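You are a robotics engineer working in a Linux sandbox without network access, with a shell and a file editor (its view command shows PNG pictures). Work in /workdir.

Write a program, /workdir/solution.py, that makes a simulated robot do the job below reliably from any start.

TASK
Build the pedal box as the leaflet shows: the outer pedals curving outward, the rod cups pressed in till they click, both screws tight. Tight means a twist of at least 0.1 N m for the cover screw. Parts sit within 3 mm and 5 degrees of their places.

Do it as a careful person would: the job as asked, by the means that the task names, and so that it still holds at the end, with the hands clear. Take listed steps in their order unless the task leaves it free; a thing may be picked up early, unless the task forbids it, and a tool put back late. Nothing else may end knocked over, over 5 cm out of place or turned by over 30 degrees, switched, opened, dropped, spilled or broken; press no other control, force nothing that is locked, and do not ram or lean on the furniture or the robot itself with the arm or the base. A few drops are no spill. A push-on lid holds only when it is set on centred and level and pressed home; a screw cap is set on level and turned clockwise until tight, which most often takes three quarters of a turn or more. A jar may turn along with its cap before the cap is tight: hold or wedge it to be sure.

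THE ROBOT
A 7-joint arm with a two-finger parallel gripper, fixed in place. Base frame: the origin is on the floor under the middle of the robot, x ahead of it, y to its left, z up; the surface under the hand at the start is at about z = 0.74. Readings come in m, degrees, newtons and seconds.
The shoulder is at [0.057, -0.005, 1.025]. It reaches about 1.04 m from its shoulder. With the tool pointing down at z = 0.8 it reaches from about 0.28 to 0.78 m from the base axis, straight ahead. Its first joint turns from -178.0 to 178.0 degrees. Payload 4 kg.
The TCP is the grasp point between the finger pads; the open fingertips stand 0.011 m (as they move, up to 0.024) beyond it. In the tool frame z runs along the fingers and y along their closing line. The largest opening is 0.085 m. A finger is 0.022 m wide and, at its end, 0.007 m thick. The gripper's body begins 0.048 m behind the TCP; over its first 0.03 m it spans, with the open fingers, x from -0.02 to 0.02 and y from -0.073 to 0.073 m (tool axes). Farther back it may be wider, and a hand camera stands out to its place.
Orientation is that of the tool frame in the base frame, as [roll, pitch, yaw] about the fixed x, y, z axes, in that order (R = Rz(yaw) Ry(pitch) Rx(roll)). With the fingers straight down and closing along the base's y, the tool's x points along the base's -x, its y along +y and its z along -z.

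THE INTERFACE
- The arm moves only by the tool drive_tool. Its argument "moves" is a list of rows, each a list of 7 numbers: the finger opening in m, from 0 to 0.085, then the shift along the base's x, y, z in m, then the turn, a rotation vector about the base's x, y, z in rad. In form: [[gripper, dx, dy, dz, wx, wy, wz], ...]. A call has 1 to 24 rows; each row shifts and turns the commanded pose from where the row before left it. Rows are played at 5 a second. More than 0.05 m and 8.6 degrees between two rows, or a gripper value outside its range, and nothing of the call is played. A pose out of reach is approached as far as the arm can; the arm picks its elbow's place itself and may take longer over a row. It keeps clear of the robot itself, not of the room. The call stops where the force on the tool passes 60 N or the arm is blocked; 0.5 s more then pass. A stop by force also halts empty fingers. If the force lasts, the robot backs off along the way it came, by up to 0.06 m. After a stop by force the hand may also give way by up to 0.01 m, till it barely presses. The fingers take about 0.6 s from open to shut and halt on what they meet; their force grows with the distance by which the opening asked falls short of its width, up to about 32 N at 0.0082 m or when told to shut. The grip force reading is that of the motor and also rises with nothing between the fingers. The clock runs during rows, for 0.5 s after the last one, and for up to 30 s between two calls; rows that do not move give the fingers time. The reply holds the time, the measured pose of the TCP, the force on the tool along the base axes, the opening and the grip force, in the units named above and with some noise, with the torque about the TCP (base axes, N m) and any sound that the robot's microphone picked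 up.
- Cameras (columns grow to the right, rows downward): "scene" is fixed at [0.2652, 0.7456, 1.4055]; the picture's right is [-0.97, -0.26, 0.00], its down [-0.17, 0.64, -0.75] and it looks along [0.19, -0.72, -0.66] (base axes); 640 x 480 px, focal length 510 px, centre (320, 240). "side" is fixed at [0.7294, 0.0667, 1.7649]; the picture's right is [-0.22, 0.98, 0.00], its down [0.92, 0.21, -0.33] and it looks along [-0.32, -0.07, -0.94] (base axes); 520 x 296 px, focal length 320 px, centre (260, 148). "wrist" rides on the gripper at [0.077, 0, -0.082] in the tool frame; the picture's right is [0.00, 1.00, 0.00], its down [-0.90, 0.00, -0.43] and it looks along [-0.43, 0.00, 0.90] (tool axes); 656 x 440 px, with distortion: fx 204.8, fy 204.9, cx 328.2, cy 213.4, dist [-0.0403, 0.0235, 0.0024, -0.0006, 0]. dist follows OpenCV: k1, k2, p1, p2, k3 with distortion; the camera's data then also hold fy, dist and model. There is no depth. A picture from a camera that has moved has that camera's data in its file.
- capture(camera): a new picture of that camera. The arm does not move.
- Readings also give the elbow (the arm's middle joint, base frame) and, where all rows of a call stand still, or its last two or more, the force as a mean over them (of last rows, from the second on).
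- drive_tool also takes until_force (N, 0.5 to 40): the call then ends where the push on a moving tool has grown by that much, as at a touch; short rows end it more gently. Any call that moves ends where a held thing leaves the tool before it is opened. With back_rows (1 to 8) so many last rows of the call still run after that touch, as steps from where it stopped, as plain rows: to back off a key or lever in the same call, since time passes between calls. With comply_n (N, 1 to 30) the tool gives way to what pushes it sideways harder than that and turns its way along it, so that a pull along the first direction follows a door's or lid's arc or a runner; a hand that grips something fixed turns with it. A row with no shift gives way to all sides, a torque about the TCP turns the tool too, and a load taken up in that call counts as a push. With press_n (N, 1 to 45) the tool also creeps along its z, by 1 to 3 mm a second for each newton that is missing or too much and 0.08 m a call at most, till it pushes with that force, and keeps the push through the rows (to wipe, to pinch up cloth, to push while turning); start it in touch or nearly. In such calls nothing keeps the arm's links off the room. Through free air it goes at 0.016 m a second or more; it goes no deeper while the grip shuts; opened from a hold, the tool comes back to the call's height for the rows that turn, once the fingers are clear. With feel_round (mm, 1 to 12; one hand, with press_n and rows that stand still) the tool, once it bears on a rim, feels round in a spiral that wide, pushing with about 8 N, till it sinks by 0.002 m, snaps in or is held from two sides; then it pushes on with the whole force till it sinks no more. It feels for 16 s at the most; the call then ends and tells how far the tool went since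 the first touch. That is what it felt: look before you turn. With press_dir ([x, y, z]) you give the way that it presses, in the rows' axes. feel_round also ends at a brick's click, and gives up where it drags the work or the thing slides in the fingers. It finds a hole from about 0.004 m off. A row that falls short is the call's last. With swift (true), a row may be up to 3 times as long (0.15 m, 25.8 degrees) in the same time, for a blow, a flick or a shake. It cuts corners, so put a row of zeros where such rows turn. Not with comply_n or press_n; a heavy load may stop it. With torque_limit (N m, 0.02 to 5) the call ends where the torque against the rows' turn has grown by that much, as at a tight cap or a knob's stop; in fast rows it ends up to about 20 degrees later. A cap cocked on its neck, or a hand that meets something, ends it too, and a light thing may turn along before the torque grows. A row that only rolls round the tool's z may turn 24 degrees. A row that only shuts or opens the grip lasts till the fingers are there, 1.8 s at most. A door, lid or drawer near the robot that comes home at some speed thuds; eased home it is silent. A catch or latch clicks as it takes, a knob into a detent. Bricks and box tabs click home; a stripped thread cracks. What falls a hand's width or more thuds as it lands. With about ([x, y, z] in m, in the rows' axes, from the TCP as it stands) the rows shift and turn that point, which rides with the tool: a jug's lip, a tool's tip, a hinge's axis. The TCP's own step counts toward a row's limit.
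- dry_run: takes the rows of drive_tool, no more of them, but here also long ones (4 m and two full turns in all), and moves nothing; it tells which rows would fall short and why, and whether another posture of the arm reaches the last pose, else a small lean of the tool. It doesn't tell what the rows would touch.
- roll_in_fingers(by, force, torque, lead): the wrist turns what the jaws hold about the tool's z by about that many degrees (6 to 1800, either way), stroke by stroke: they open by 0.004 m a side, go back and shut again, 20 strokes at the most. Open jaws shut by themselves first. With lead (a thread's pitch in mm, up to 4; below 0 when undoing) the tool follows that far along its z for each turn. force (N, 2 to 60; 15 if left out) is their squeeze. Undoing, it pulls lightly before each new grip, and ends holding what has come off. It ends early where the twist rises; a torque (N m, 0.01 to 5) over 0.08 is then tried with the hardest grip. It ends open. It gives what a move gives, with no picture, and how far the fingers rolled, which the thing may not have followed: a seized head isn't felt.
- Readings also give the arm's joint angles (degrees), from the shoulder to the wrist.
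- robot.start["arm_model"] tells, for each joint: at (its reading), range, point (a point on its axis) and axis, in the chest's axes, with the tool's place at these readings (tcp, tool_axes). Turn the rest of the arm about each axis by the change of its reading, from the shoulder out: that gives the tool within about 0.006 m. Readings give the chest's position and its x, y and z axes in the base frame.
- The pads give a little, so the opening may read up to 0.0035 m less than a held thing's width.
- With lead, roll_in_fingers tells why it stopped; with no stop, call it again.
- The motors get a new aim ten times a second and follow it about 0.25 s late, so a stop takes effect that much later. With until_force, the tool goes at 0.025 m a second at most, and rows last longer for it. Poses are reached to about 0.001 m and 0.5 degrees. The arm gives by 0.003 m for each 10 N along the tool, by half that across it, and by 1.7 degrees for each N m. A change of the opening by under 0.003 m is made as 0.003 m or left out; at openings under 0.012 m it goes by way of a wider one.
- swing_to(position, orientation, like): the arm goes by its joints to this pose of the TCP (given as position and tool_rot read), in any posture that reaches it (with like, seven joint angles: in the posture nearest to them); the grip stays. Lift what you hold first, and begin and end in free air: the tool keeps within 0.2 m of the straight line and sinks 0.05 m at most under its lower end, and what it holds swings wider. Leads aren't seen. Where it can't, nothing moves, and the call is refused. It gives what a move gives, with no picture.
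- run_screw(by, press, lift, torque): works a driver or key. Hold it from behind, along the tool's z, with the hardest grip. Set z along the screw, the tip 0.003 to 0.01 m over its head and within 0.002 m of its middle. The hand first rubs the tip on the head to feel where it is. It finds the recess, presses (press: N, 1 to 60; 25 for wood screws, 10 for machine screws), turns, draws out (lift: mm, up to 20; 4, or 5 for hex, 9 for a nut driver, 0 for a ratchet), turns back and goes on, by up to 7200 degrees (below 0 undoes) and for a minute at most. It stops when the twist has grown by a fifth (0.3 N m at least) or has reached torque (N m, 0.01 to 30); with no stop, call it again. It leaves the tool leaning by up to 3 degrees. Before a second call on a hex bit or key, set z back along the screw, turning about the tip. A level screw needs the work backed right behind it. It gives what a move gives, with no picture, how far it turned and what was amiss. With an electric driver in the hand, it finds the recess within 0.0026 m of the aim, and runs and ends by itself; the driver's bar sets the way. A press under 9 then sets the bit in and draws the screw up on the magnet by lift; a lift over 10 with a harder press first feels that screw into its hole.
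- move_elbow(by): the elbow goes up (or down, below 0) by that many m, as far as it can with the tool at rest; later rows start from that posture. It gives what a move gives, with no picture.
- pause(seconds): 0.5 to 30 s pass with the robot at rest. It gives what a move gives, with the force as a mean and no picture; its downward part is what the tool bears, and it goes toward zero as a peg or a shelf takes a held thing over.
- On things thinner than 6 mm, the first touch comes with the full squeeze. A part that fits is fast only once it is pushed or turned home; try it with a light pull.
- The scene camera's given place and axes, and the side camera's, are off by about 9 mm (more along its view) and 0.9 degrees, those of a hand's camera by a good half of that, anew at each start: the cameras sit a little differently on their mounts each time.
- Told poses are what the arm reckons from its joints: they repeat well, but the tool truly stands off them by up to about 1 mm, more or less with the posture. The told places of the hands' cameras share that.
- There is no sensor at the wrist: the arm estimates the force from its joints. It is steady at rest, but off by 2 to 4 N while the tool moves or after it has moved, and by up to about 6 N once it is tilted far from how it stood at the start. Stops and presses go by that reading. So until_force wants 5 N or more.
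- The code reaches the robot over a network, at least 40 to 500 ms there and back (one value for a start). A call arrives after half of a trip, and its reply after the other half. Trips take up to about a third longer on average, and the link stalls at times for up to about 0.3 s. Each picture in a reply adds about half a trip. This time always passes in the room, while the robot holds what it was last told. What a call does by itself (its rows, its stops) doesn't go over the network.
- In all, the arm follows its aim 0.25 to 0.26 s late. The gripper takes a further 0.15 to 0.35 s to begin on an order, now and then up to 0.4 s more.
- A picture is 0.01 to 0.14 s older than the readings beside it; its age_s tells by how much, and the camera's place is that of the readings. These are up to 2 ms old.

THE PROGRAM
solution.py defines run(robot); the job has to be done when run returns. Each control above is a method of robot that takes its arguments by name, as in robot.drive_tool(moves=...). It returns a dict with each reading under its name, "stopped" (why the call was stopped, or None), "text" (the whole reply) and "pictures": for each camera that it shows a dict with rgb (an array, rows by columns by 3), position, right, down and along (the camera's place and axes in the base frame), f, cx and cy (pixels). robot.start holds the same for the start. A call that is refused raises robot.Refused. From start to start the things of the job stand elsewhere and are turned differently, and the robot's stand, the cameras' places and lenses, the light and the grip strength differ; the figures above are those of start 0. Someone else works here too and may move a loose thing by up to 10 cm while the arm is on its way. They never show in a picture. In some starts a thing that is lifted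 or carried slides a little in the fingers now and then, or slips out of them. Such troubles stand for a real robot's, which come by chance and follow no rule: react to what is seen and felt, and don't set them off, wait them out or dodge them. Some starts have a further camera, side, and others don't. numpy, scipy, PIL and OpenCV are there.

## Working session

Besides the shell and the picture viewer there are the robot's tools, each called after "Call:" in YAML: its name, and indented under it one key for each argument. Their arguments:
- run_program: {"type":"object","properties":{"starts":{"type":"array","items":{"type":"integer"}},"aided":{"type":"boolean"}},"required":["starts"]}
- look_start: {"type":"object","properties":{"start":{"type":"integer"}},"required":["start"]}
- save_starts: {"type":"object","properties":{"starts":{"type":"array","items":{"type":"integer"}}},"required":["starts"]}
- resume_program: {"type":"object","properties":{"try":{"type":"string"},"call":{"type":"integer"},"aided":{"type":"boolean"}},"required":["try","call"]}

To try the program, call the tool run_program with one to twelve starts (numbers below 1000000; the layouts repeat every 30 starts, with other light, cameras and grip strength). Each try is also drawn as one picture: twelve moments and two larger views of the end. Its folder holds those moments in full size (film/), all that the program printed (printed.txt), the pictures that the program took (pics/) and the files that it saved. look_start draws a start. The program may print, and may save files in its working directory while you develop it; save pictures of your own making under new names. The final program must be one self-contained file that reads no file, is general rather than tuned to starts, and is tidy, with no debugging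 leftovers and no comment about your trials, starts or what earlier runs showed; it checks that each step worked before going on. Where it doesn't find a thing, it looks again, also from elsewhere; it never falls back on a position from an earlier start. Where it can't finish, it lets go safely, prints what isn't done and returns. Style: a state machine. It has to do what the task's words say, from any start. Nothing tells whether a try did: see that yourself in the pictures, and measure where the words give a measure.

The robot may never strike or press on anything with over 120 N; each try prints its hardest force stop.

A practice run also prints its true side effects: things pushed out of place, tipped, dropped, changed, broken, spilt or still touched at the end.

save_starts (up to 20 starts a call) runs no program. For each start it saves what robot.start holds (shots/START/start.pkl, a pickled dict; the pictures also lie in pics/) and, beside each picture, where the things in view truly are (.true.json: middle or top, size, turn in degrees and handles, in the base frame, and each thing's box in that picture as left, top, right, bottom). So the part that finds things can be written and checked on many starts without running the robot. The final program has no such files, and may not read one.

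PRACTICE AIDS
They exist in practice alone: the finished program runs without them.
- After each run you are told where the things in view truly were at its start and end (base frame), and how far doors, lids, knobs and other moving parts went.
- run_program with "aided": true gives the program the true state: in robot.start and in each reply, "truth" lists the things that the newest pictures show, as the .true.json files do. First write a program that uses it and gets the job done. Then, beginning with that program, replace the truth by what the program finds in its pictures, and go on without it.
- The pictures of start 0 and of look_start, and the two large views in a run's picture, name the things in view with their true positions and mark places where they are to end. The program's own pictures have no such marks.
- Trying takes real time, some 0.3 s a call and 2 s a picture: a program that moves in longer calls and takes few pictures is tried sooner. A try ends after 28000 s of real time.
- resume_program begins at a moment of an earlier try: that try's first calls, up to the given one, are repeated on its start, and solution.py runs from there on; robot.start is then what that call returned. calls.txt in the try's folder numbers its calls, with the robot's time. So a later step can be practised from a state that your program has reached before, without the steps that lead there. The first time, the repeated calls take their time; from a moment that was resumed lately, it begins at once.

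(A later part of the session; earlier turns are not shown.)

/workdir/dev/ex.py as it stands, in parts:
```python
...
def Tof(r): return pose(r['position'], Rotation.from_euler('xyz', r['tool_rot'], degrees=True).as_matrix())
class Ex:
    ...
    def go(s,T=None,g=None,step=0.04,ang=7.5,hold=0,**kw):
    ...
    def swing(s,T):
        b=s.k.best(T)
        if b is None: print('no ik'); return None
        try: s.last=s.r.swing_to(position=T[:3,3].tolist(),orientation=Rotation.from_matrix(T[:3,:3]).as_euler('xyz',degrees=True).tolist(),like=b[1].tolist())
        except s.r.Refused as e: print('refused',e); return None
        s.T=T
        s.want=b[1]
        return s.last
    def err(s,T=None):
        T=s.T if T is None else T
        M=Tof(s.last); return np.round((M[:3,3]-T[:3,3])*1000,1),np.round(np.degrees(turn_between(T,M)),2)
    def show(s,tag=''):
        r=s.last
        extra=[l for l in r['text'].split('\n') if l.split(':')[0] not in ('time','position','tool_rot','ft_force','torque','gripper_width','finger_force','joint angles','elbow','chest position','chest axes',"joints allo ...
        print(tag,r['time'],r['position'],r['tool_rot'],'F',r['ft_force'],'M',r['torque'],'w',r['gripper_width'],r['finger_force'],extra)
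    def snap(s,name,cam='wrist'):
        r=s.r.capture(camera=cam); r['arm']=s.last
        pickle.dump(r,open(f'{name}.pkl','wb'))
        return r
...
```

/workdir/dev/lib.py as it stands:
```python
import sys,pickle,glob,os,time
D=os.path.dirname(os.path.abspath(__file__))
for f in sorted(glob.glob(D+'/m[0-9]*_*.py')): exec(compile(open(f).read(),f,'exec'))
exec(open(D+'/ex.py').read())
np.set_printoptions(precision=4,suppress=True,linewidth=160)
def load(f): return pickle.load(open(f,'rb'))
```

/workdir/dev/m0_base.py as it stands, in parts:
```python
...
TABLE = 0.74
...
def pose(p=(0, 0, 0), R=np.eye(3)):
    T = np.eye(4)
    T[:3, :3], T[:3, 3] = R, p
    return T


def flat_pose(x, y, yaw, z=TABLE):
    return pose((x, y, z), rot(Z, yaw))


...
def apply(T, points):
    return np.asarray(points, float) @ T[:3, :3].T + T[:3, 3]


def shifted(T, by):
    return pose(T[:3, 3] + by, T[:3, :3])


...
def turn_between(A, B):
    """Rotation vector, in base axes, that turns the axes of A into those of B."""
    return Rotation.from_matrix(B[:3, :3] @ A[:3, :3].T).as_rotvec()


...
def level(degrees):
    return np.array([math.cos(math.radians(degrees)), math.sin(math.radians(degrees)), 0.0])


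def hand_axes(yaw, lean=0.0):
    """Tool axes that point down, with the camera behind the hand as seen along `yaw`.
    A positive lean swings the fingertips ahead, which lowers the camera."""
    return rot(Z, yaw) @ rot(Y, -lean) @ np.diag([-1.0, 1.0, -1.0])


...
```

View /workdir/tmp/a.png

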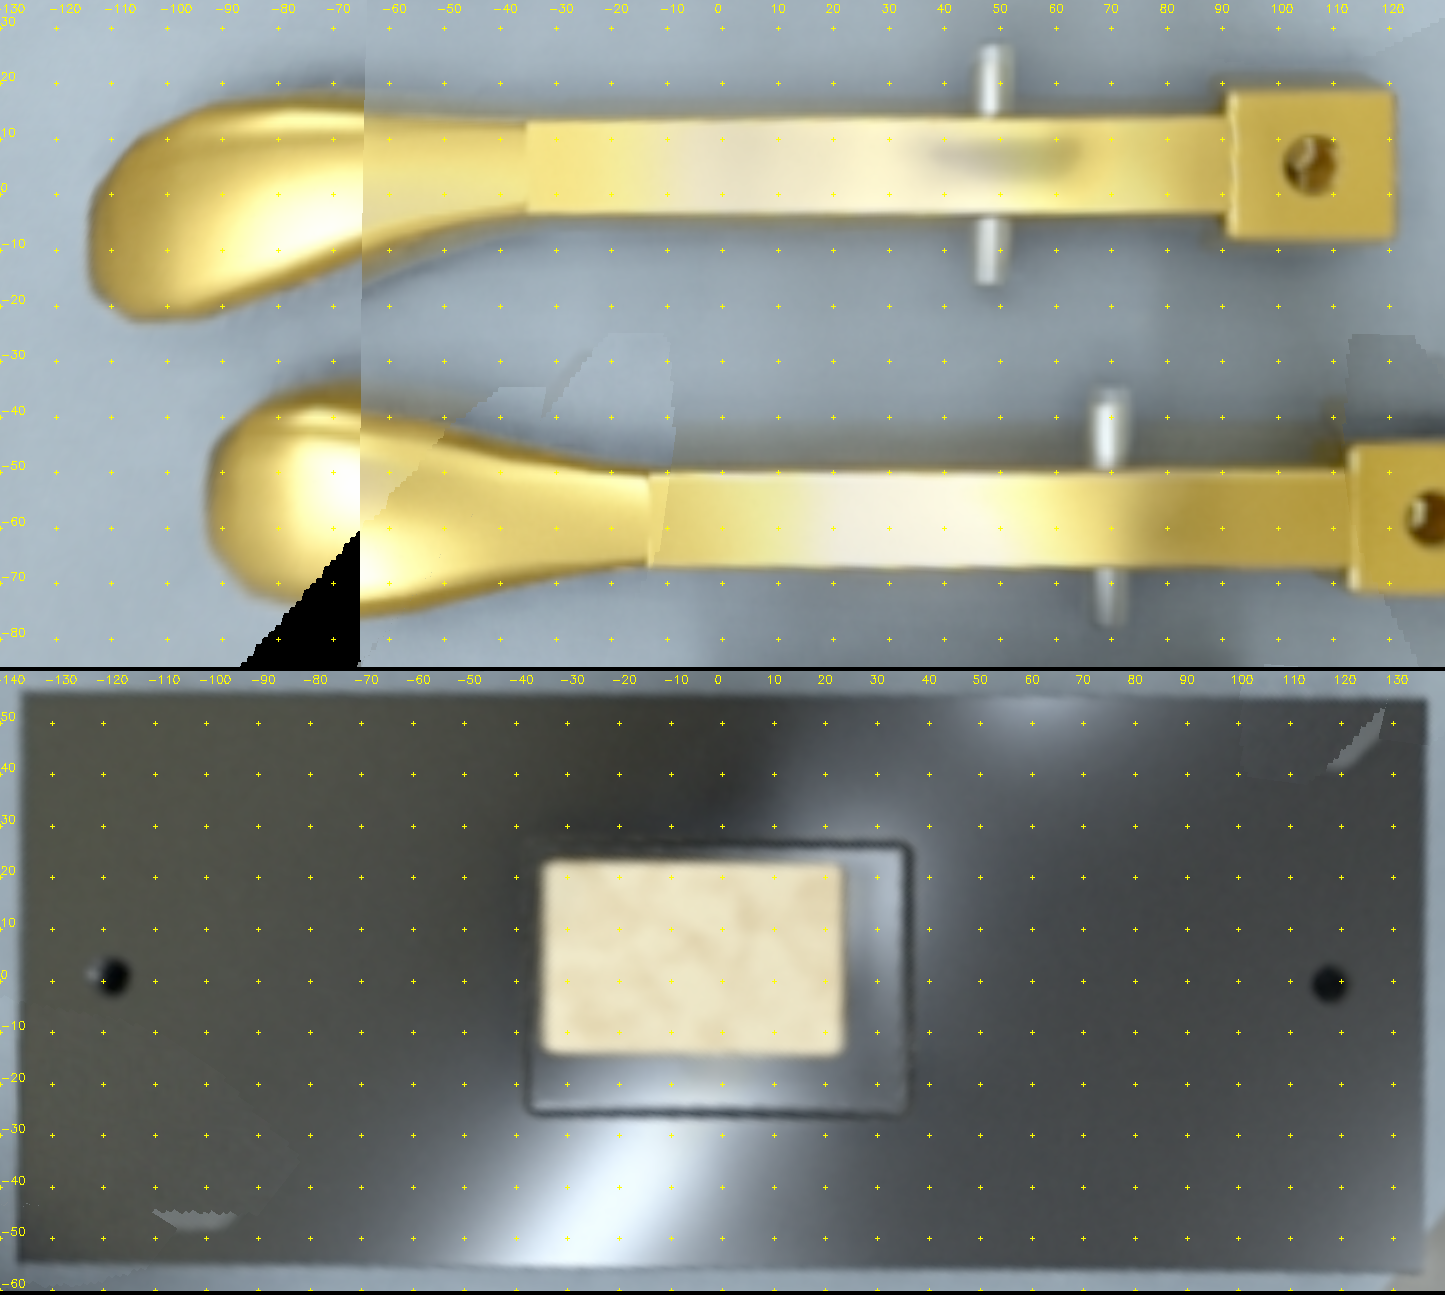

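View /workdir/tmp/b.png

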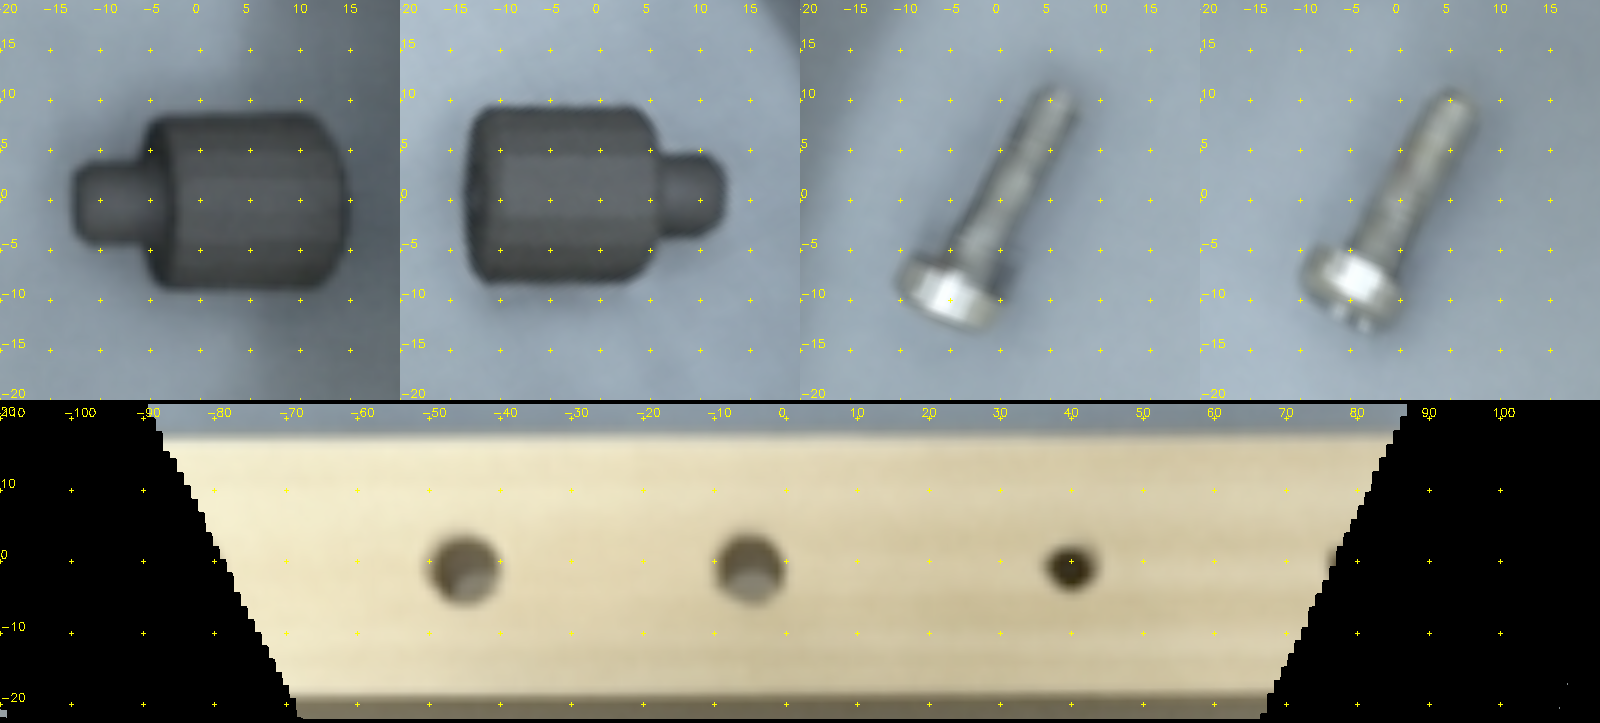

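```bash
cd /workdir
cat >> dev/ex.py <<'E'
BOX=flat_pose(0.535,0.13,-90)@pose((0,-0.02,0))
def exact(a,T,n=2,**kw):
    a.go(T,hold=1,**kw)
    for _ in range(n):
        M=Tof(a.last); e=T[:3,3]-M[:3,3]; w=turn_between(M,T)
        if np.linalg.norm(e)<0.0003 and np.degrees(np.linalg.norm(w))<0.15: break
        a.last=a.r.drive_tool(moves=[[a.g,*e.tolist(),*w.tolist()],[a.g,0,0,0,0,0,0]])
    return a.err(T)
def up(T,h): return shifted(T,[0,0,h])
def high(T,z=0.92): return pose([T[0,3],T[1,3],z],T[:3,:3])
E
cat > dev/e3.py <<'E'
def run(robot):
    a=Ex(robot)
    for i,(x,y) in enumerate([(0.638,-0.075),(0.621,-0.181),(0.746,-0.15)]):
        G=pose([x,y,0.769],hand_axes(-60 if i<2 else -100))
        if i==2: G=pose([x,y,0.7695],hand_axes(-10,0))
        a.swing(high(G,.88)); a.go(up(G,.03),g=0.04); print('err',*exact(a,G)); a.go(g=0.0,hold=1); a.show('grip'); a.snap(f'felt{i}')
        a.go(high(G,.88))
        P=pose(apply(BOX,[(i-1)*0.07,-0.025,0.012+0.029]),hand_axes(180))
        a.swing(high(P,.88)); print('err',*exact(a,up(P,.008))); a.show('over'); a.snap(f'feltover{i}')
        a.go(up(P,-.006),step=0.002,until_force=6,hold=0); a.show('touch')
        if i==1: a.go(hold=8,press_n=20); a.show('press')
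        a.go(g=0.032,hold=1); a.show('open'); a.go(high(P,.88))
    a.snap('felts')
    for i,(x,y,yaw,dx,slot) in enumerate([(0.491,0.302,-90,0,0),(0.469,0.361,-90,0.0055,0.07),(0.481,0.442,-85,-0.0055,-0.07)]):
        Pd=flat_pose(x,y,yaw)@pose((-dx,0.05,0))
        H=pose((0,-0.04,0.0255),hand_axes(-90))
        G=Pd@H
        a.swing(high(G,.88)); a.go(up(G,.03),g=0.035); print('err',*exact(a,G)); a.go(g=0.0,hold=1); a.show('grip'); a.snap(f'ped{i}a')
        a.go(high(G,.88),step=0.02,hold=3); a.show('lifted'); a.snap(f'ped{i}b')
        P=BOX@pose((slot,0.0175,0.030))@H
        a.swing(high(P,.88)); print('err',*exact(a,up(P,.03))); a.show('over'); a.snap(f'ped{i}c')
        a.go(up(P,-.006),step=0.003,until_force=8,hold=0); a.show('touch')
        a.go(g=0.028,hold=1); a.show('open'); a.go(high(P,.88)); 
    a.go(g=0.085); r=a.snap('peds'); print([t for t in r['truth'] if 'pedal' in t['name'] or 'felt' in t['name']]); a.snap('scene','scene')
E
cat dev/m0_base.py dev/ex.py dev/e3.py > solution.py
```

```text
(no output)
```

Call:
run_program:
  starts: [21]
  aided: true

```text
start 21: the program ran to its end; ended at 169 s after 104 calls; force stops 0; side effects: none; picture: runs/005_start21/film.png
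truly, at the start (base frame, m): pedal box middle [0.535, 0.13, 0.772], turned -90.0 degrees; felt buffer middle [0.638, -0.075, 0.749], turned -178.0 degrees; soft pedal middle [0.481, 0.442, 0.748], turned -85.0 degrees; felt buffer middle [0.621, -0.181, 0.749], turned 66.0 degrees; sostenuto pedal middle [0.491, 0.302, 0.747], turned -90.0 degrees; felt buffer middle [0.746, -0.15, 0.749], turned 96.0 degrees; sustain pedal middle [0.469, 0.361, 0.748], turned -90.0 degrees; pedal box cover middle [0.446, -0.143, 0.768], turned -142.0 degrees; rod cup middle [0.415, 0.03, 0.749], turned -179.0 degrees; rod cup middle [0.375, 0.209, 0.749], turned -62.0 degrees; rod cup middle [0.432, 0.07, 0.749], turned -27.0 degrees; cover screw middle [0.405, 0.121, 0.744], turned -157.0 degrees; cover screw middle [0.638, -0.13, 0.744], turned -17.0 degrees; parts block middle [0.658, 0.13, 0.751], turned -90.0 degrees; leaflet middle [0.825, 0.127, 0.873], turned -82.0 degrees; red plug middle [0.47, -0.323, 0.747], turned 0.0 degrees
truly, at the end (base frame, m): pedal box middle [0.534, 0.129, 0.772], turned -90.0 degrees; felt buffer middle [0.489, 0.199, 0.759], turned 65.0 degrees; soft pedal middle [0.483, 0.206, 0.775], turned -90.0 degrees; felt buffer middle [0.489, 0.129, 0.759], turned -52.0 degrees; sostenuto pedal middle [0.483, 0.13, 0.775], turned -90.0 degrees; felt buffer middle [0.49, 0.059, 0.759], turned -75.0 degrees; sustain pedal middle [0.483, 0.054, 0.775], turned -90.0 degrees; pedal box cover middle [0.446, -0.143, 0.768], turned -142.0 degrees; rod cup middle [0.415, 0.03, 0.749], turned -179.0 degrees; rod cup middle [0.375, 0.209, 0.749], turned -62.0 degrees; rod cup middle [0.432, 0.07, 0.749], turned -27.0 degrees; cover screw middle [0.638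, -0.13, 0.744], turned -17.0 degrees; parts block middle [0.658, 0.13, 0.751], turned -90.0 degrees; cross screwdriver middle [0.655, 0.412, 0.755], turned 90.0 degrees; leaflet middle [0.825, 0.127, 0.873], turned -82.0 degrees; hammer head middle [0.476, 0.589, 0.778], turned -180.0 degrees
.9 ["stopped in row 13: the force on the tool changed by as much as was asked; the commanded pose now lies on the row's line, as far along as the tool got"]
open 142.3 [0.4932, 0.0595, 0.7937] [-179.7, 0.1, 0.2] F [1.0, -1.4, 2.4] M [0.09, 0.25, -0.02] w 0.0276 0.1 ['mean force: [0.7, -1.32, 2.05]']
err [ 0.2  0.1 -0.5] [0.16 0.42 0.2 ]
grip 152.5 [0.4915, 0.4376, 0.7651] [-179.8, 0.4, 5.2] F [-0.2, 1.7, 0.2] M [-0.18, 0.08, -0.03] w 0.0178 37.9 ['mean force: [-0.16, 1.47, 0.24]']
lifted 155.1 [0.4917, 0.4374, 0.8798] [-179.8, 0.5, 5.2] F [-0.9, 1.0, -3.5] M [-0.28, 0.01, -0.01] w 0.0178 37.6 ['mean force: [-0.77, 0.98, -3.49]']
err [0.3 0.2 0.3] [ 0.   0.1 -0.3]
over 160.8 [0.4928, 0.2002, 0.8258] [-180.0, 0.1, -0.3] F [-0.9, 0.9, -3.8] M [-0.2, 0.04, -0.02] w 0.0178 37.6 []
STOP stopped in row 13: the force on the tool changed by as much as was asked; the commanded pose now lies on the row's line, as far along as the tool got
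touch 164.5 [0.4922, 0.2, 0.7927] [-179.9, 0.1, 0.2] F [-1.4, 0.6, 0.6] M [-0.27, 0.03, -0.02] w 0.0178 37.7 ["stopped in row 13: the force on the tool changed by as much as was asked; the commanded pose now lies on the row's line, as far along as the tool got"]
open 165.9 [0.4923, 0.2, 0.7929] [-179.9, 0.0, 0.2] F [-0.9, 0.4, 2.2] M [-0.2, -0.11, -0.04] w 0.0276 0.0 ['mean force: [-0.96, 0.47, 1.83]']
[{'name': 'pedal box', 'centre': [0.534, 0.129, 0.772], 'size': [0.26, 0.144, 0.065], 'yaw': -90.0, 'tilt': 0, 'foot_top_z': [0.74, 0.805]}, {'name': 'felt buffer', 'centre': [0.489, 0.199, 0.759], 'size': [0.022, 0.022, 0.018], 'yaw': 65.0, 'tilt': 0, 'foot_top_z': [0.75, 0.768]}, {'name': 'soft pedal', 'centre': [0.483, 0.206, 0.775], 'size': [0.053, 0.246, 0.015], 'yaw': -90.0, 'tilt': 0, 'foot_top_z': [0.768, 0.783]}, {'name': 'felt buffer', 'centre': [0.489, 0.129, 0.759], 'size': [0.022, 0.022, 0.018], 'yaw': -52.0, 'tilt': 0, 'foot_top_z': [0.75, 0.768]}, {'name': 'sostenuto pedal', 'centre': [0.483, 0.13, 0.775], 'size': [0.042, 0.246, 0.015], 'yaw': -90.0, 'tilt': 0, 'foot_top_z': [0.768, 0.783]}, {'name': 'felt buffer', 'centre': [0.49, 0.059, 0.759], 'size': [0.022, 0.022, 0.018], 'yaw': -75.0, 'tilt': 0, 'foot_top_z': [0.75, 0.768]}, {'name': 'sustain pedal', 'centre': [0.483, 0.054, 0.775], 'size': [0.053, 0.246, 0.015], 'yaw': -90.0, 'tilt': 0, 'foot_top_z': [0.768, 0.783]}, {'name': 'pedal box cover', 'centre': [0.446, -0.143, 0.768], 'size': [0.268, 0.11, 0.056], 'yaw': -142.0, 'tilt': 0, 'foot_top_z': [0.74, 0.796]}]
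```

```bash
cd /workdir; R=$(ls -d runs/* | tail -1); echo $R; cut -c1-220 $R/printed.txt | grep -v '^$' | head -60; tail -1 $R/calls.txt
```

```text
runs/005_start21
err [ 0.2 -1.2  0.1] [-0.32  0.16 -0.  ]
grip 10.5 [0.6386, -0.0755, 0.7688] [-179.7, 0.2, 120.0] F [0.6, -0.5, -1.4] M [0.04, 0.07, -0.16] w 0.0178 37.6 ['mean force: [0.63, -0.5, -1.34]']
err [ 0.  -0.2  0.1] [-0.  0.  0.]
over 23.9 [0.49, 0.1998, 0.7891] [180.0, 0.0, 0.0] F [-0.3, -0.1, -0.4] M [0.1, -0.09, -0.03] w 0.0178 37.8 []
STOP stopped in row 8: the force on the tool changed by as much as was asked; the commanded pose now lies on the row's line, as far along as the tool got
touch 26.4 [0.4888, 0.1998, 0.7803] [180.0, 0.0, 0.0] F [0.1, -0.7, 0.1] M [0.07, 0.04, -0.03] w 0.0178 37.6 ["stopped in row 8: the force on the tool changed by as much as was asked; the commanded pose now lies on the r
open 27.8 [0.4899, 0.1971, 0.78] [180.0, 0.0, -0.1] F [0.3, -2.3, -0.5] M [0.0, 0.06, -0.04] w 0.0311 0.0 ['mean force: [0.12, -1.75, -0.19]']
err [-0.1  0.3 -0.1] [ 0.19 -0.12  0.2 ]
grip 43.7 [0.6209, -0.1808, 0.7689] [179.8, -0.1, 120.2] F [0.0, 0.7, -0.1] M [-0.22, 0.16, -0.13] w 0.0178 37.9 ['mean force: [-0.02, 0.71, -0.16]']
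err [-0.2  0.   0.1] [-0.  -0.2 -0.2]
over 57.2 [0.4898, 0.13, 0.7891] [-180.0, -0.2, -0.2] F [0.0, 0.1, 0.7] M [-0.08, 0.03, 0.01] w 0.0178 37.6 []
STOP stopped in row 8: the force on the tool changed by as much as was asked; the commanded pose now lies on the row's line, as far along as the tool got
touch 59.7 [0.4891, 0.1297, 0.7805] [-180.0, -0.1, -0.2] F [0.5, 0.0, 1.4] M [-0.18, 0.15, -0.04] w 0.0178 37.5 ["stopped in row 8: the force on the tool changed by as much as was asked; the commanded pose now lies on th
press 62.1 [0.4892, 0.1298, 0.7804] [-180.0, -0.1, -0.2] F [-4.1, -1.5, 19.6] M [-0.24, 0.35, -0.04] w 0.0178 37.9 ['mean force: [-3.79, -1.42, 18.27]']
open 64.1 [0.4893, 0.1298, 0.7805] [-180.0, -0.2, -0.2] F [1.0, 0.0, 1.3] M [-0.12, 0.19, -0.07] w 0.0315 0.0 ['mean force: [1.0, -0.01, 1.45]']
err [-0.1  0.2  0.3] [ 0.36 -0.27  0.4 ]
grip 79.8 [0.7459, -0.1498, 0.7699] [179.6, 0.2, 170.4] F [1.0, 0.6, 0.1] M [-0.16, 0.06, -0.01] w 0.0175 37.2 ['mean force: [0.93, 0.56, 0.01]']
err [-0.1 -0.1 -0.4] [ 0.1  0.4 -0.2]
over 93.5 [0.4899, 0.0599, 0.7886] [-179.9, 0.4, -0.2] F [0.0, 0.0, 0.4] M [-0.13, 0.12, -0.14] w 0.0175 37.7 []
STOP stopped in row 8: the force on the tool changed by as much as was asked; the commanded pose now lies on the row's line, as far along as the tool got
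touch 95.9 [0.4906, 0.0601, 0.7802] [-179.9, 0.4, -0.2] F [0.8, 0.9, 1.2] M [-0.18, 0.3, -0.01] w 0.0175 37.6 ["stopped in row 8: the force on the tool changed by as much as was asked; the commanded pose now lies on the 
open 97.3 [0.4906, 0.0604, 0.7805] [-179.9, 0.4, -0.2] F [0.8, 1.7, 1.2] M [-0.19, 0.28, -0.07] w 0.0325 0.1 ['mean force: [0.84, 1.31, 1.06]']
err [1.8 2.5 9. ] [-0.5 -0.5 -0. ]
grip 106.9 [0.5032, 0.3023, 0.7707] [-179.0, 0.0, 0.0] F [-1.5, -0.9, 38.0] M [-0.92, -0.14, -0.36] w 0.0178 37.1 ['mean force: [-1.12, 0.75, 39.01]']
lifted 109.5 [0.4957, 0.2952, 0.8531] [-178.2, 2.0, 0.0] F [0.9, -0.1, -6.0] M [-0.03, 0.32, -0.06] w 0.0178 37.6 ['mean force: [0.76, -0.04, -5.93]']
err [ 0.1  0.  -0.3] [-0.1  0.1 -0.2]
over 114.6 [0.4926, 0.13, 0.8252] [179.9, 0.1, -0.2] F [0.2, 0.2, -3.6] M [-0.11, 0.23, 0.05] w 0.0178 37.6 []
STOP stopped in row 13: the force on the tool changed by as much as was asked; the commanded pose now lies on the row's line, as far along as the tool got
touch 118.0 [0.4946, 0.1301, 0.7987] [-179.6, -0.5, 0.1] F [3.4, 0.4, -2.7] M [-0.25, 0.2, 0.03] w 0.0178 37.4 ["stopped in row 13: the force on the tool changed by as much as was asked; the commanded pose now lies on th
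open 119.4 [0.4922, 0.1299, 0.7984] [-179.7, 0.2, 0.1] F [0.7, 0.6, -1.6] M [-0.3, 0.24, -0.18] w 0.0276 0.1 ['mean force: [1.57, 0.47, -1.74]']
err [ 0.1 -0.4  0.1] [-0.1  0.1  0.1]
grip 128.8 [0.479, 0.366, 0.7654] [179.9, 0.1, -0.2] F [-1.5, -0.3, 0.0] M [-0.08, -0.04, 0.02] w 0.0178 37.3 ['mean force: [-1.41, -0.25, 0.11]']
lifted 131.4 [0.4782, 0.3656, 0.8803] [179.9, 0.2, -0.3] F [-0.8, 0.7, -4.1] M [-0.2, 0.09, 0.0] w 0.0178 38.0 ['mean force: [-0.64, 0.72, -4.02]']
err [ 0.4 -0.7  0.3] [0.3 0.1 0.2]
over 137.3 [0.4929, 0.0593, 0.8258] [-179.7, 0.1, 0.2] F [-1.2, 1.1, -3.6] M [-0.27, -0.02, 0.03] w 0.0178 37.9 []
STOP stopped in row 13: the force on the tool changed by as much as was asked; the commanded pose now lies on the row's line, as far along as the tool got
touch 140.9 [0.4931, 0.0595, 0.7936] [-179.7, 0.1, 0.2] F [0.4, -1.1, 0.1] M [0.07, 0.25, -0.03] w 0.0178 37.9 ["stopped in row 13: the force on the tool changed by as much as was asked; the commanded pose now lies on th
open 142.3 [0.4932, 0.0595, 0.7937] [-179.7, 0.1, 0.2] F [1.0, -1.4, 2.4] M [0.09, 0.25, -0.02] w 0.0276 0.1 ['mean force: [0.7, -1.32, 2.05]']
err [ 0.2  0.1 -0.5] [0.16 0.42 0.2 ]
grip 152.5 [0.4915, 0.4376, 0.7651] [-179.8, 0.4, 5.2] F [-0.2, 1.7, 0.2] M [-0.18, 0.08, -0.03] w 0.0178 37.9 ['mean force: [-0.16, 1.47, 0.24]']
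lifted 155.1 [0.4917, 0.4374, 0.8798] [-179.8, 0.5, 5.2] F [-0.9, 1.0, -3.5] M [-0.28, 0.01, -0.01] w 0.0178 37.6 ['mean force: [-0.77, 0.98, -3.49]']
err [0.3 0.2 0.3] [ 0.   0.1 -0.3]
over 160.8 [0.4928, 0.2002, 0.8258] [-180.0, 0.1, -0.3] F [-0.9, 0.9, -3.8] M [-0.2, 0.04, -0.02] w 0.0178 37.6 []
STOP stopped in row 13: the force on the tool changed by as much as was asked; the commanded pose now lies on the row's line, as far along as the tool got
touch 164.5 [0.4922, 0.2, 0.7927] [-179.9, 0.1, 0.2] F [-1.4, 0.6, 0.6] M [-0.27, 0.03, -0.02] w 0.0178 37.7 ["stopped in row 13: the force on the tool changed by as much as was asked; the commanded pose now lies on the 
open 165.9 [0.4923, 0.2, 0.7929] [-179.9, 0.0, 0.2] F [-0.9, 0.4, 2.2] M [-0.2, -0.11, -0.04] w 0.0276 0.0 ['mean force: [-0.96, 0.47, 1.83]']
[{'name': 'pedal box', 'centre': [0.534, 0.129, 0.772], 'size': [0.26, 0.144, 0.065], 'yaw': -90.0, 'tilt': 0, 'foot_top_z': [0.74, 0.805]}, {'name': 'felt buffer', 'centre': [0.489, 0.199, 0.759], 'size': [0.022, 0.022,
104 169.1 s capture
```

```bash
cd /workdir
cat > dev/e4.py <<'E'
def run(robot):
    a=Ex(robot)
    c=robot.start['pictures']['scene']; al=np.array(c['along']); dn=np.array(c['down']); ri=np.array(c['right'])
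    p=np.array(c['position'])+0.36*al+0.10*dn
    for n,xa in (('front',al),('side',ri)):
        R=np.array([xa,np.cross(dn,xa),dn]).T
        for s in (1,-1):
            T=pose(p,Rotation.from_matrix(R*[s,s,1]).as_matrix())
            if a.swing(T) is None:
                try: a.last=robot.swing_to(position=p.tolist(),orientation=Rotation.from_matrix(T[:3,:3]).as_euler('xyz',degrees=True).tolist()); a.T=T
                except robot.Refused as e: print(e); continue
            a.show(n)
            for g in (0.085,0.03,0.0):
                a.go(g=g,hold=1); a.snap(f'{n}{s}_{int(g*1000)}','scene')
                if n=='front' and s==1: a.snap(f'w{int(g*1000)}')
E
cat dev/m0_base.py dev/ex.py dev/e4.py > solution.py
```

```text
(no output)
```

Call:
run_program:
  starts: [0]

```text
start 0: the program ran to its end; ended at 60 s after 31 calls; force stops 0; side effects: none; picture: runs/006_start0/film.png
truly, at the start (base frame, m): pedal box middle [0.407, -0.022, 0.772], turned 10.0 degrees; felt buffer middle [0.68, 0.134, 0.749], turned 57.0 degrees; soft pedal middle [0.409, 0.36, 0.748], turned -96.0 degrees; felt buffer middle [0.451, -0.312, 0.749], turned 162.0 degrees; sostenuto pedal middle [0.444, 0.162, 0.747], turned -104.0 degrees; felt buffer middle [0.759, -0.179, 0.749], turned -19.0 degrees; sustain pedal middle [0.419, 0.261, 0.748], turned -90.0 degrees; pedal box cover middle [0.431, -0.194, 0.768], turned -3.0 degrees; rod cup middle [0.654, -0.164, 0.749], turned 139.0 degrees; rod cup middle [0.466, 0.126, 0.749], turned 89.0 degrees; rod cup middle [0.604, -0.224, 0.749], turned 102.0 degrees; cover screw middle [0.684, -0.268, 0.744], turned 22.0 degrees; cover screw middle [0.605, -0.098, 0.744], turned -63.0 degrees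; parts block middle [0.608, 0.03, 0.751], turned -90.0 degrees; cross screwdriver middle [0.618, 0.26, 0.755], turned 85.0 degrees; leaflet middle [0.812, 0.073, 0.873], turned -91.0 degrees
truly, at the end (base frame, m): pedal box middle [0.407, -0.022, 0.772], turned 10.0 degrees; felt buffer middle [0.68, 0.134, 0.749], turned 57.0 degrees; soft pedal middle [0.409, 0.36, 0.748], turned -96.0 degrees; felt buffer middle [0.451, -0.312, 0.749], turned 162.0 degrees; sostenuto pedal middle [0.444, 0.162, 0.747], turned -104.0 degrees; felt buffer middle [0.759, -0.179, 0.749], turned -19.0 degrees; sustain pedal middle [0.419, 0.261, 0.748], turned -90.0 degrees; pedal box cover middle [0.431, -0.194, 0.768], turned -3.0 degrees; rod cup middle [0.654, -0.164, 0.749], turned 139.0 degrees; rod cup middle [0.466, 0.126, 0.749], turned 89.0 degrees; rod cup middle [0.604, -0.224, 0.749], turned 102.0 degrees; hammer head middle [0.382, 0.489, 0.778], turned -180.0 degrees; hammer head middle [0.426, 0.489, 0.778], turned -180.0 degrees; hammer head middle [0.47, 0.489, 0.778], turned -180.0 degrees; hammer head middle [0.514, 0.489, 0.778], turned 180.0 degrees; peg board middle [0.47, 0.49, 0.761], turned -90.0 degrees
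front 13.2 [0.3182, 0.5489, 1.0919] [-179.9, 41.4, -75.0] F [2.1, -0.1, 1.3] M [-0.12, 0.45, 0.2] w 0.0853 0.1 []
front 28.3 [0.3176, 0.549, 1.0927] [-179.7, -41.3, 104.7] F [2.9, 0.5, -0.1] M [0.09, 0.49, 0.21] w 0.0 22.9 []
side 39.0 [0.3177, 0.5489, 1.0926] [138.8, 0.1, -164.9] F [2.2, -0.1, -0.4] M [0.26, 0.51, 0.16] w 0.0 23.1 []
side 53.7 [0.3178, 0.549, 1.0922] [-138.8, 0.0, 15.1] F [2.3, -0.2, 0.2] M [0.07, 0.49, 0.15] w 0.0 25.7 []
```

```bash
cd /workdir; R=$(ls -d runs/* | tail -1); echo $R; cut -c1-220 $R/printed.txt; ls $R/*.pkl
```

```text
runs/006_start0
front 13.2 [0.3182, 0.5489, 1.0919] [-179.9, 41.4, -75.0] F [2.1, -0.1, 1.3] M [-0.12, 0.45, 0.2] w 0.0853 0.1 []
front 28.3 [0.3176, 0.549, 1.0927] [-179.7, -41.3, 104.7] F [2.9, 0.5, -0.1] M [0.09, 0.49, 0.21] w 0.0 22.9 []
side 39.0 [0.3177, 0.5489, 1.0926] [138.8, 0.1, -164.9] F [2.2, -0.1, -0.4] M [0.26, 0.51, 0.16] w 0.0 23.1 []
side 53.7 [0.3178, 0.549, 1.0922] [-138.8, 0.0, 15.1] F [2.3, -0.2, 0.2] M [0.07, 0.49, 0.15] w 0.0 25.7 []
runs/006_start0/front-1_0.pkl
runs/006_start0/front-1_30.pkl
runs/006_start0/front-1_85.pkl
runs/006_start0/front1_0.pkl
runs/006_start0/front1_30.pkl
runs/006_start0/front1_85.pkl
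runs/006_start0/side-1_0.pkl
runs/006_start0/side-1_30.pkl
runs/006_start0/side-1_85.pkl
runs/006_start0/side1_0.pkl
runs/006_start0/side1_30.pkl
runs/006_start0/side1_85.pkl
runs/006_start0/w0.pkl
runs/006_start0/w30.pkl
runs/006_start0/w85.pkl
```

```bash
cd /workdir/dev; cat > t.py <<'E'
from lib import *
def o(n,axes,ur,vr,res=0.0005):
    r=load(f'../runs/006_start0/{n}.pkl'); c=r['pictures']['scene']; T=Tof(r['arm'])
    u=np.arange(*ur,res); v=np.arange(*vr,res); U,V=np.meshgrid(u,v); P=np.zeros(U.shape+(3,)); P[...,axes[0]]=U; P[...,axes[1]]=V
    G=apply(T,P)-c['position']; L=G@np.array([c['right'],c['down'],c['along']]).T
    px=(L[...,:2]/L[...,2:]*c['f']+[c['cx']-.5,c['cy']-.5]).astype(np.float32)
    im=cv2.remap(c['rgb'],px,None,cv2.INTER_CUBIC); im=(255*(im/255.)**.55).astype(np.uint8)[:,:,::-1].copy()
    for a in np.arange(np.ceil(ur[0]/.02),ur[1]/.02):
        cc=int(round((a*.02-ur[0])/res)); cv2.putText(im,f'{a*20:.0f}',(cc-8,12),0,.38,(0,0,255),1)
        for b in np.arange(np.ceil(vr[0]/.02),vr[1]/.02):
            rr=int(round((b*.02-vr[0])/res)); cv2.drawMarker(im,(cc,rr),(0,0,255),cv2.MARKER_CROSS,5,1)
            if a==np.ceil(ur[0]/.02): cv2.putText(im,f'{b*20:.0f}',(0,rr-3),0,.38,(0,0,255),1)
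    return im
vr=(-0.235,0.04)
cv2.imwrite('../tmp/a.png',np.hstack([o('front1_85',(1,2),(-.085,.085),vr),o('front1_30',(1,2),(-.085,.085),vr),o('front-1_0',(1,2),(-.085,.085),vr),o('side1_30',(0,2),(-.07,.125),vr),o('side-1_30',(0,2),(-.07,.125),vr)]))
E
python3 t.py
```

```text
(no output)
```

View /workdir/tmp/a.png

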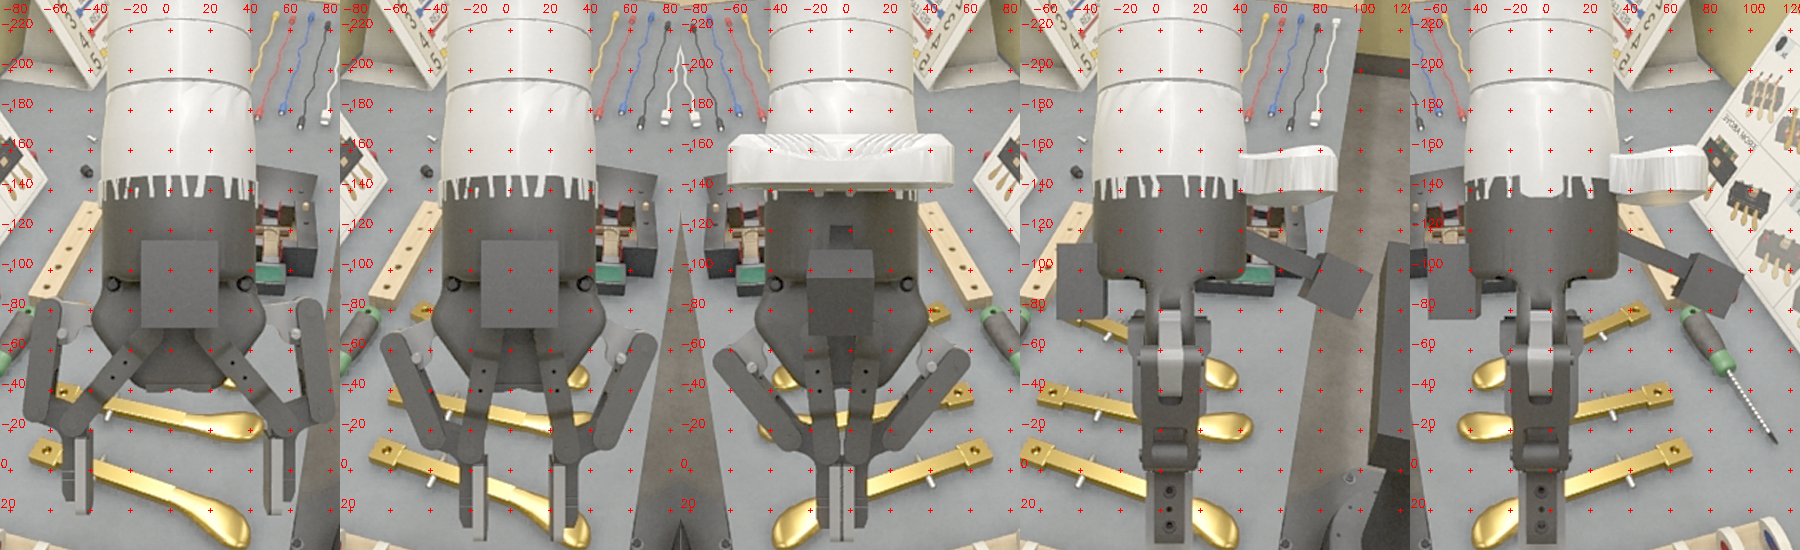

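```bash
cd /workdir
cat >> dev/ex.py <<'E'
def tipz(w): return 0.011+math.sqrt(.0575**2-(w/2-.0057)**2)-.044
def lying(shoulder,head,dip=0):
    s=level(head)*math.cos(math.radians(dip))-Z*math.sin(math.radians(dip)); y=np.cross(Z,level(head))
    return pose(shoulder,np.array([np.cross(y,-s),y,-s]).T)
def tilted(C,head,theta,x0,w,clear=0.001):
    R=hand_axes(head+180,-theta); c=C[:3,3]+x0*level(head); c[2]=TABLE+clear
    return pose(c-R@[-0.011,0,tipz(w)],R)
def relocate(a,p,head,q,head2,w,flip=0,z=0.7665,along=0):
    G=pose([*(np.array(p)+along*level(head)[:2]),z],hand_axes(head+flip)); P=pose([*(np.array(q)+along*level(head2)[:2]),z+0.0003],hand_axes(head2+flip))
    a.swing(high(G,.88)); a.go(up(G,.03),g=w+0.012); exact(a,G); a.go(g=0.0,hold=1); a.show('grip')
    a.go(high(G,.88)); a.swing(high(P,.88)); a.go(up(P,.01)); exact(a,P); a.go(g=w+0.012,hold=1); a.go(high(P,.88))
def tr(r,*names): print([(t['name'],t['centre'],t['yaw'],t['tilt']) for t in r['truth'] if any(n in t['name'] for n in names)])
E
cat > dev/e5.py <<'E'
def run(robot):
    a=Ex(robot)
    relocate(a,(0.415,0.03),-179,(0.60,-0.05),180,0.018,along=-0.004)
    relocate(a,(0.375,0.209),-62,(0.62,-0.2),180,0.018,flip=0,along=-0.004)
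    relocate(a,(0.432,0.07),-27,(0.68,-0.05),0,0.018,flip=180,along=-0.004)
    relocate(a,(0.405,0.121),-94,(0.70,-0.2),180,0.0105,z=0.7655,along=-0.008)
    tr(a.snap('moved'),'cup','screw')
    for i,(x,y,yaw,dx,slot) in enumerate([(0.469,0.361,-90,0.0055,0.07),(0.491,0.302,-90,0,0),(0.481,0.442,-85,-0.0055,-0.07)]):
        Pd=flat_pose(x,y,yaw)@pose((-dx,0.05,0))
        H=pose((0,-0.04,0.0265),hand_axes(-90))
        G=Pd@H
        a.swing(high(G,.88)); a.go(up(G,.05),g=0.025); print('err',*exact(a,G)); a.go(g=0.0,hold=1); a.show('grip')
        a.go(high(G,.88),step=0.02)
        P=BOX@pose((slot,0.018,0.028))@H
        a.swing(high(P,.88)); exact(a,up(P,.03))
        a.go(up(P,-.006),step=0.003,until_force=8,hold=0); a.show('touch')
        a.go(g=0.024,hold=1); a.go(high(P,.88)); 
    relocate(a,(0.60,-0.05),180,(0.58,0.40),0,0.018,along=-0.004)
    tr(a.snap('staged'),'cup','screw','pedal')
E
cat dev/m0_base.py dev/ex.py dev/e5.py > solution.py; grep -n capture runs/005_start21/calls.txt | head -8
```

```text
7:7 10.6 s capture
13:13 24.0 s capture
23:23 43.8 s capture
29:29 57.4 s capture
40:40 79.9 s capture
46:46 93.6 s capture
50:50 98.8 s capture
57:57 107.0 s capture
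```

Call:
resume_program:
  try: "runs/005_start21"
  call: 49
  aided: true

```text
start 21: the program ran to its end; ended at 269 s after 111 calls; force stops 1, the hardest at 60 N; side effects: none; picture: runs/007_start21/film.png
truly, at the start (base frame, m): pedal box middle [0.535, 0.13, 0.772], turned -90.0 degrees; felt buffer middle [0.638, -0.075, 0.749], turned -178.0 degrees; soft pedal middle [0.481, 0.442, 0.748], turned -85.0 degrees; felt buffer middle [0.621, -0.181, 0.749], turned 66.0 degrees; sostenuto pedal middle [0.491, 0.302, 0.747], turned -90.0 degrees; felt buffer middle [0.746, -0.15, 0.749], turned 96.0 degrees; sustain pedal middle [0.469, 0.361, 0.748], turned -90.0 degrees; pedal box cover middle [0.446, -0.143, 0.768], turned -142.0 degrees; rod cup middle [0.415, 0.03, 0.749], turned -179.0 degrees; rod cup middle [0.375, 0.209, 0.749], turned -62.0 degrees; rod cup middle [0.432, 0.07, 0.749], turned -27.0 degrees; cover screw middle [0.405, 0.121, 0.744], turned -157.0 degrees; cover screw middle [0.638, -0.13, 0.744], turned -17.0 degrees; parts block middle [0.658, 0.13, 0.751], turned -90.0 degrees; leaflet middle [0.825, 0.127, 0.873], turned -82.0 degrees; red plug middle [0.47, -0.323, 0.747], turned 0.0 degrees
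truly, at the end (base frame, m): pedal box middle [0.534, 0.129, 0.772], turned -90.0 degrees; felt buffer middle [0.489, 0.198, 0.759], turned 65.0 degrees; soft pedal middle [0.482, 0.204, 0.775], turned -89.0 degrees; felt buffer middle [0.489, 0.128, 0.759], turned -52.0 degrees; sostenuto pedal middle [0.483, 0.127, 0.775], turned -89.0 degrees; felt buffer middle [0.49, 0.058, 0.759], turned -74.0 degrees; sustain pedal middle [0.483, 0.053, 0.775], turned -90.0 degrees; pedal box cover middle [0.446, -0.143, 0.768], turned -142.0 degrees; rod cup middle [0.58, 0.4, 0.749], turned -90.0 degrees; rod cup middle [0.624, -0.187, 0.749], turned 180.0 degrees; rod cup middle [0.681, -0.043, 0.749], turned 90.0 degrees; cover screw middle [0.7, -0.2, 0.744], turned 117.0 degrees; cover screw middle [0.638, -0.13, 0.744], turned -17.0 degrees; cross screwdriver middle [0.655, 0.412, 0.755], turned 90.0 degrees; hammer head middle [0.564, 0.589, 0.778], turned 180.0 degrees; hammer head middle [0.608, 0.589, 0.778], turned -180.0 degrees
uch as was asked; the commanded pose now lies on the row's line, as far along as the tool got
touch 205.4 [0.4939, 0.0607, 0.7946] [179.8, 0.0, -0.3] F [0.9, 0.4, -1.7] M [-0.04, 0.01, 0.03] w 0.0178 37.9 ['stops so far: 1, the hardest at 60 N', "stopped in row 13: the force on the tool changed by as much as was asked; the commanded pose now lies on the row's line, as far along as the tool got"]
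err [0.4 3.4 2.2] [-0.2  0.2  0.2]
grip 216.8 [0.5012, 0.3018, 0.7688] [179.4, 0.1, 0.1] F [2.8, 10.2, 12.4] M [-0.93, 0.67, 0.31] w 0.0178 37.7 ['mean force: [1.98, 10.82, 11.21]', 'stops so far: 1, the hardest at 60 N']
STOP stopped in row 4: the force on the tool changed by as much as was asked; the commanded pose now lies on the row's line, as far along as the tool got
touch 225.1 [0.4927, 0.1301, 0.8218] [179.8, -0.1, 0.0] F [0.2, 0.1, -1.5] M [-0.13, 0.26, 0.11] w 0.0178 38.0 ['stops so far: 1, the hardest at 60 N', "stopped in row 4: the force on the tool changed by as much as was asked; the commanded pose now lies on the row's line, as far along as the tool got"]
err [-0.1 -0.3 -0.1] [-0.18 -0.22 -0.  ]
grip 235.6 [0.491, 0.4373, 0.7662] [179.9, -0.1, 5.1] F [0.4, 1.3, 0.9] M [-0.17, 0.3, -0.12] w 0.0178 37.7 ['mean force: [0.62, 1.15, 0.9]', 'stops so far: 1, the hardest at 60 N']
STOP stopped in row 5: the force on the tool changed by as much as was asked; the commanded pose now lies on the row's line, as far along as the tool got
touch 242.5 [0.4931, 0.2002, 0.8191] [-180.0, 0.0, 0.1] F [-0.2, -0.9, -1.1] M [0.06, 0.19, 0.0] w 0.0178 38.0 ['stops so far: 1, the hardest at 60 N', "stopped in row 5: the force on the tool changed by as much as was asked; the commanded pose now lies on the row's line, as far along as the tool got"]
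grip 253.2 [0.6043, -0.0501, 0.7673] [180.0, 0.0, -0.4] F [-0.1, 0.0, -0.6] M [-0.1, 0.15, -0.1] w 0.0115 37.9 ['mean force: [-0.14, 0.0, -0.57]', 'stops so far: 1, the hardest at 60 N']
[('pedal box', [0.534, 0.129, 0.772], -90.0, 0), ('soft pedal', [0.482, 0.204, 0.775], -89.0, 0), ('sostenuto pedal', [0.483, 0.127, 0.775], -89.0, 0), ('sustain pedal', [0.483, 0.053, 0.775], -90.0, 0), ('pedal box cover', [0.446, -0.143, 0.768], -142.0, 0), ('rod cup', [0.58, 0.4, 0.749], -90.0, 90), ('rod cup', [0.624, -0.187, 0.749], 180.0, 90), ('rod cup', [0.681, -0.043, 0.749], 90.0, 90), ('cover screw', [0.7, -0.2, 0.744], 117.0, 82), ('cover screw', [0.638, -0.13, 0.744], -17.0, 82), ('cross screwdriver', [0.655, 0.412, 0.755], 90.0, 0)]
```

```bash
cd /workdir; R=$(ls -d runs/* | tail -1); cut -c1-150 $R/printed.txt | head -14; python3 - <<'E'
import sys; sys.path.insert(0,'/workdir/dev')
from lib import *
r=load('/workdir/runs/007_start21/staged.pkl'); cv2.imwrite('/workdir/tmp/a.png',cv2.resize(r['pictures']['wrist']['rgb'][:,:,::-1],None,fx=1.3,fy=1.3))
E
```

```text
grip 105.9 [0.4184, 0.0299, 0.7666] [179.9, -0.5, 0.8] F [0.1, 0.4, 1.1] M [-0.1, 0.16, -0.12] w 0.0119 37.5 ['mean force: [0.08, 0.38, 1.1]']
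grip 128.7 [0.3724, 0.2131, 0.766] [179.9, 0.2, 117.6] F [-1.1, -0.5, -0.3] M [-0.09, -0.1, -0.08] w 0.0161 37.6 ['mean force: [-1.16, -0.56, -0.15]']
STOP stopped in row 3: the force on the tool passed its limit at 60 N (the readings are from after the stop); the commanded pose is now the measured o
grip 151.1 [0.4278, 0.0722, 0.7667] [179.8, 0.1, -27.2] F [-0.2, 0.2, -0.5] M [-0.01, 0.01, -0.09] w 0.0119 38.0 ['mean force: [-0.25, 0.18, -0.52]', 
grip 171.5 [0.4056, 0.1288, 0.7654] [180.0, 0.1, 86.1] F [0.2, -1.0, 2.2] M [-0.1, 0.02, -0.01] w 0.0105 37.5 ['mean force: [0.23, -1.01, 2.2]', 'stop
[('rod cup', [0.601, -0.049, 0.749], 90.0, 90), ('rod cup', [0.624, -0.187, 0.749], 180.0, 90), ('rod cup', [0.681, -0.043, 0.749], 90.0, 90), ('cover
err [ 0.7 -0.1  0.3] [-0.   0.  -0.4]
grip 194.4 [0.4796, 0.3664, 0.7667] [180.0, 0.0, -0.3] F [1.0, -0.9, 1.7] M [-0.1, 0.37, 0.1] w 0.0178 37.5 ['mean force: [0.66, -0.88, 1.23]', 'stops
STOP stopped in row 13: the force on the tool changed by as much as was asked; the commanded pose now lies on the row's line, as far along as the tool
touch 205.4 [0.4939, 0.0607, 0.7946] [179.8, 0.0, -0.3] F [0.9, 0.4, -1.7] M [-0.04, 0.01, 0.03] w 0.0178 37.9 ['stops so far: 1, the hardest at 60 N'
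err [0.4 3.4 2.2] [-0.2  0.2  0.2]
grip 216.8 [0.5012, 0.3018, 0.7688] [179.4, 0.1, 0.1] F [2.8, 10.2, 12.4] M [-0.93, 0.67, 0.31] w 0.0178 37.7 ['mean force: [1.98, 10.82, 11.21]', 'st
STOP stopped in row 4: the force on the tool changed by as much as was asked; the commanded pose now lies on the row's line, as far along as the tool 
touch 225.1 [0.4927, 0.1301, 0.8218] [179.8, -0.1, 0.0] F [0.2, 0.1, -1.5] M [-0.13, 0.26, 0.11] w 0.0178 38.0 ['stops so far: 1, the hardest at 60 N'
```

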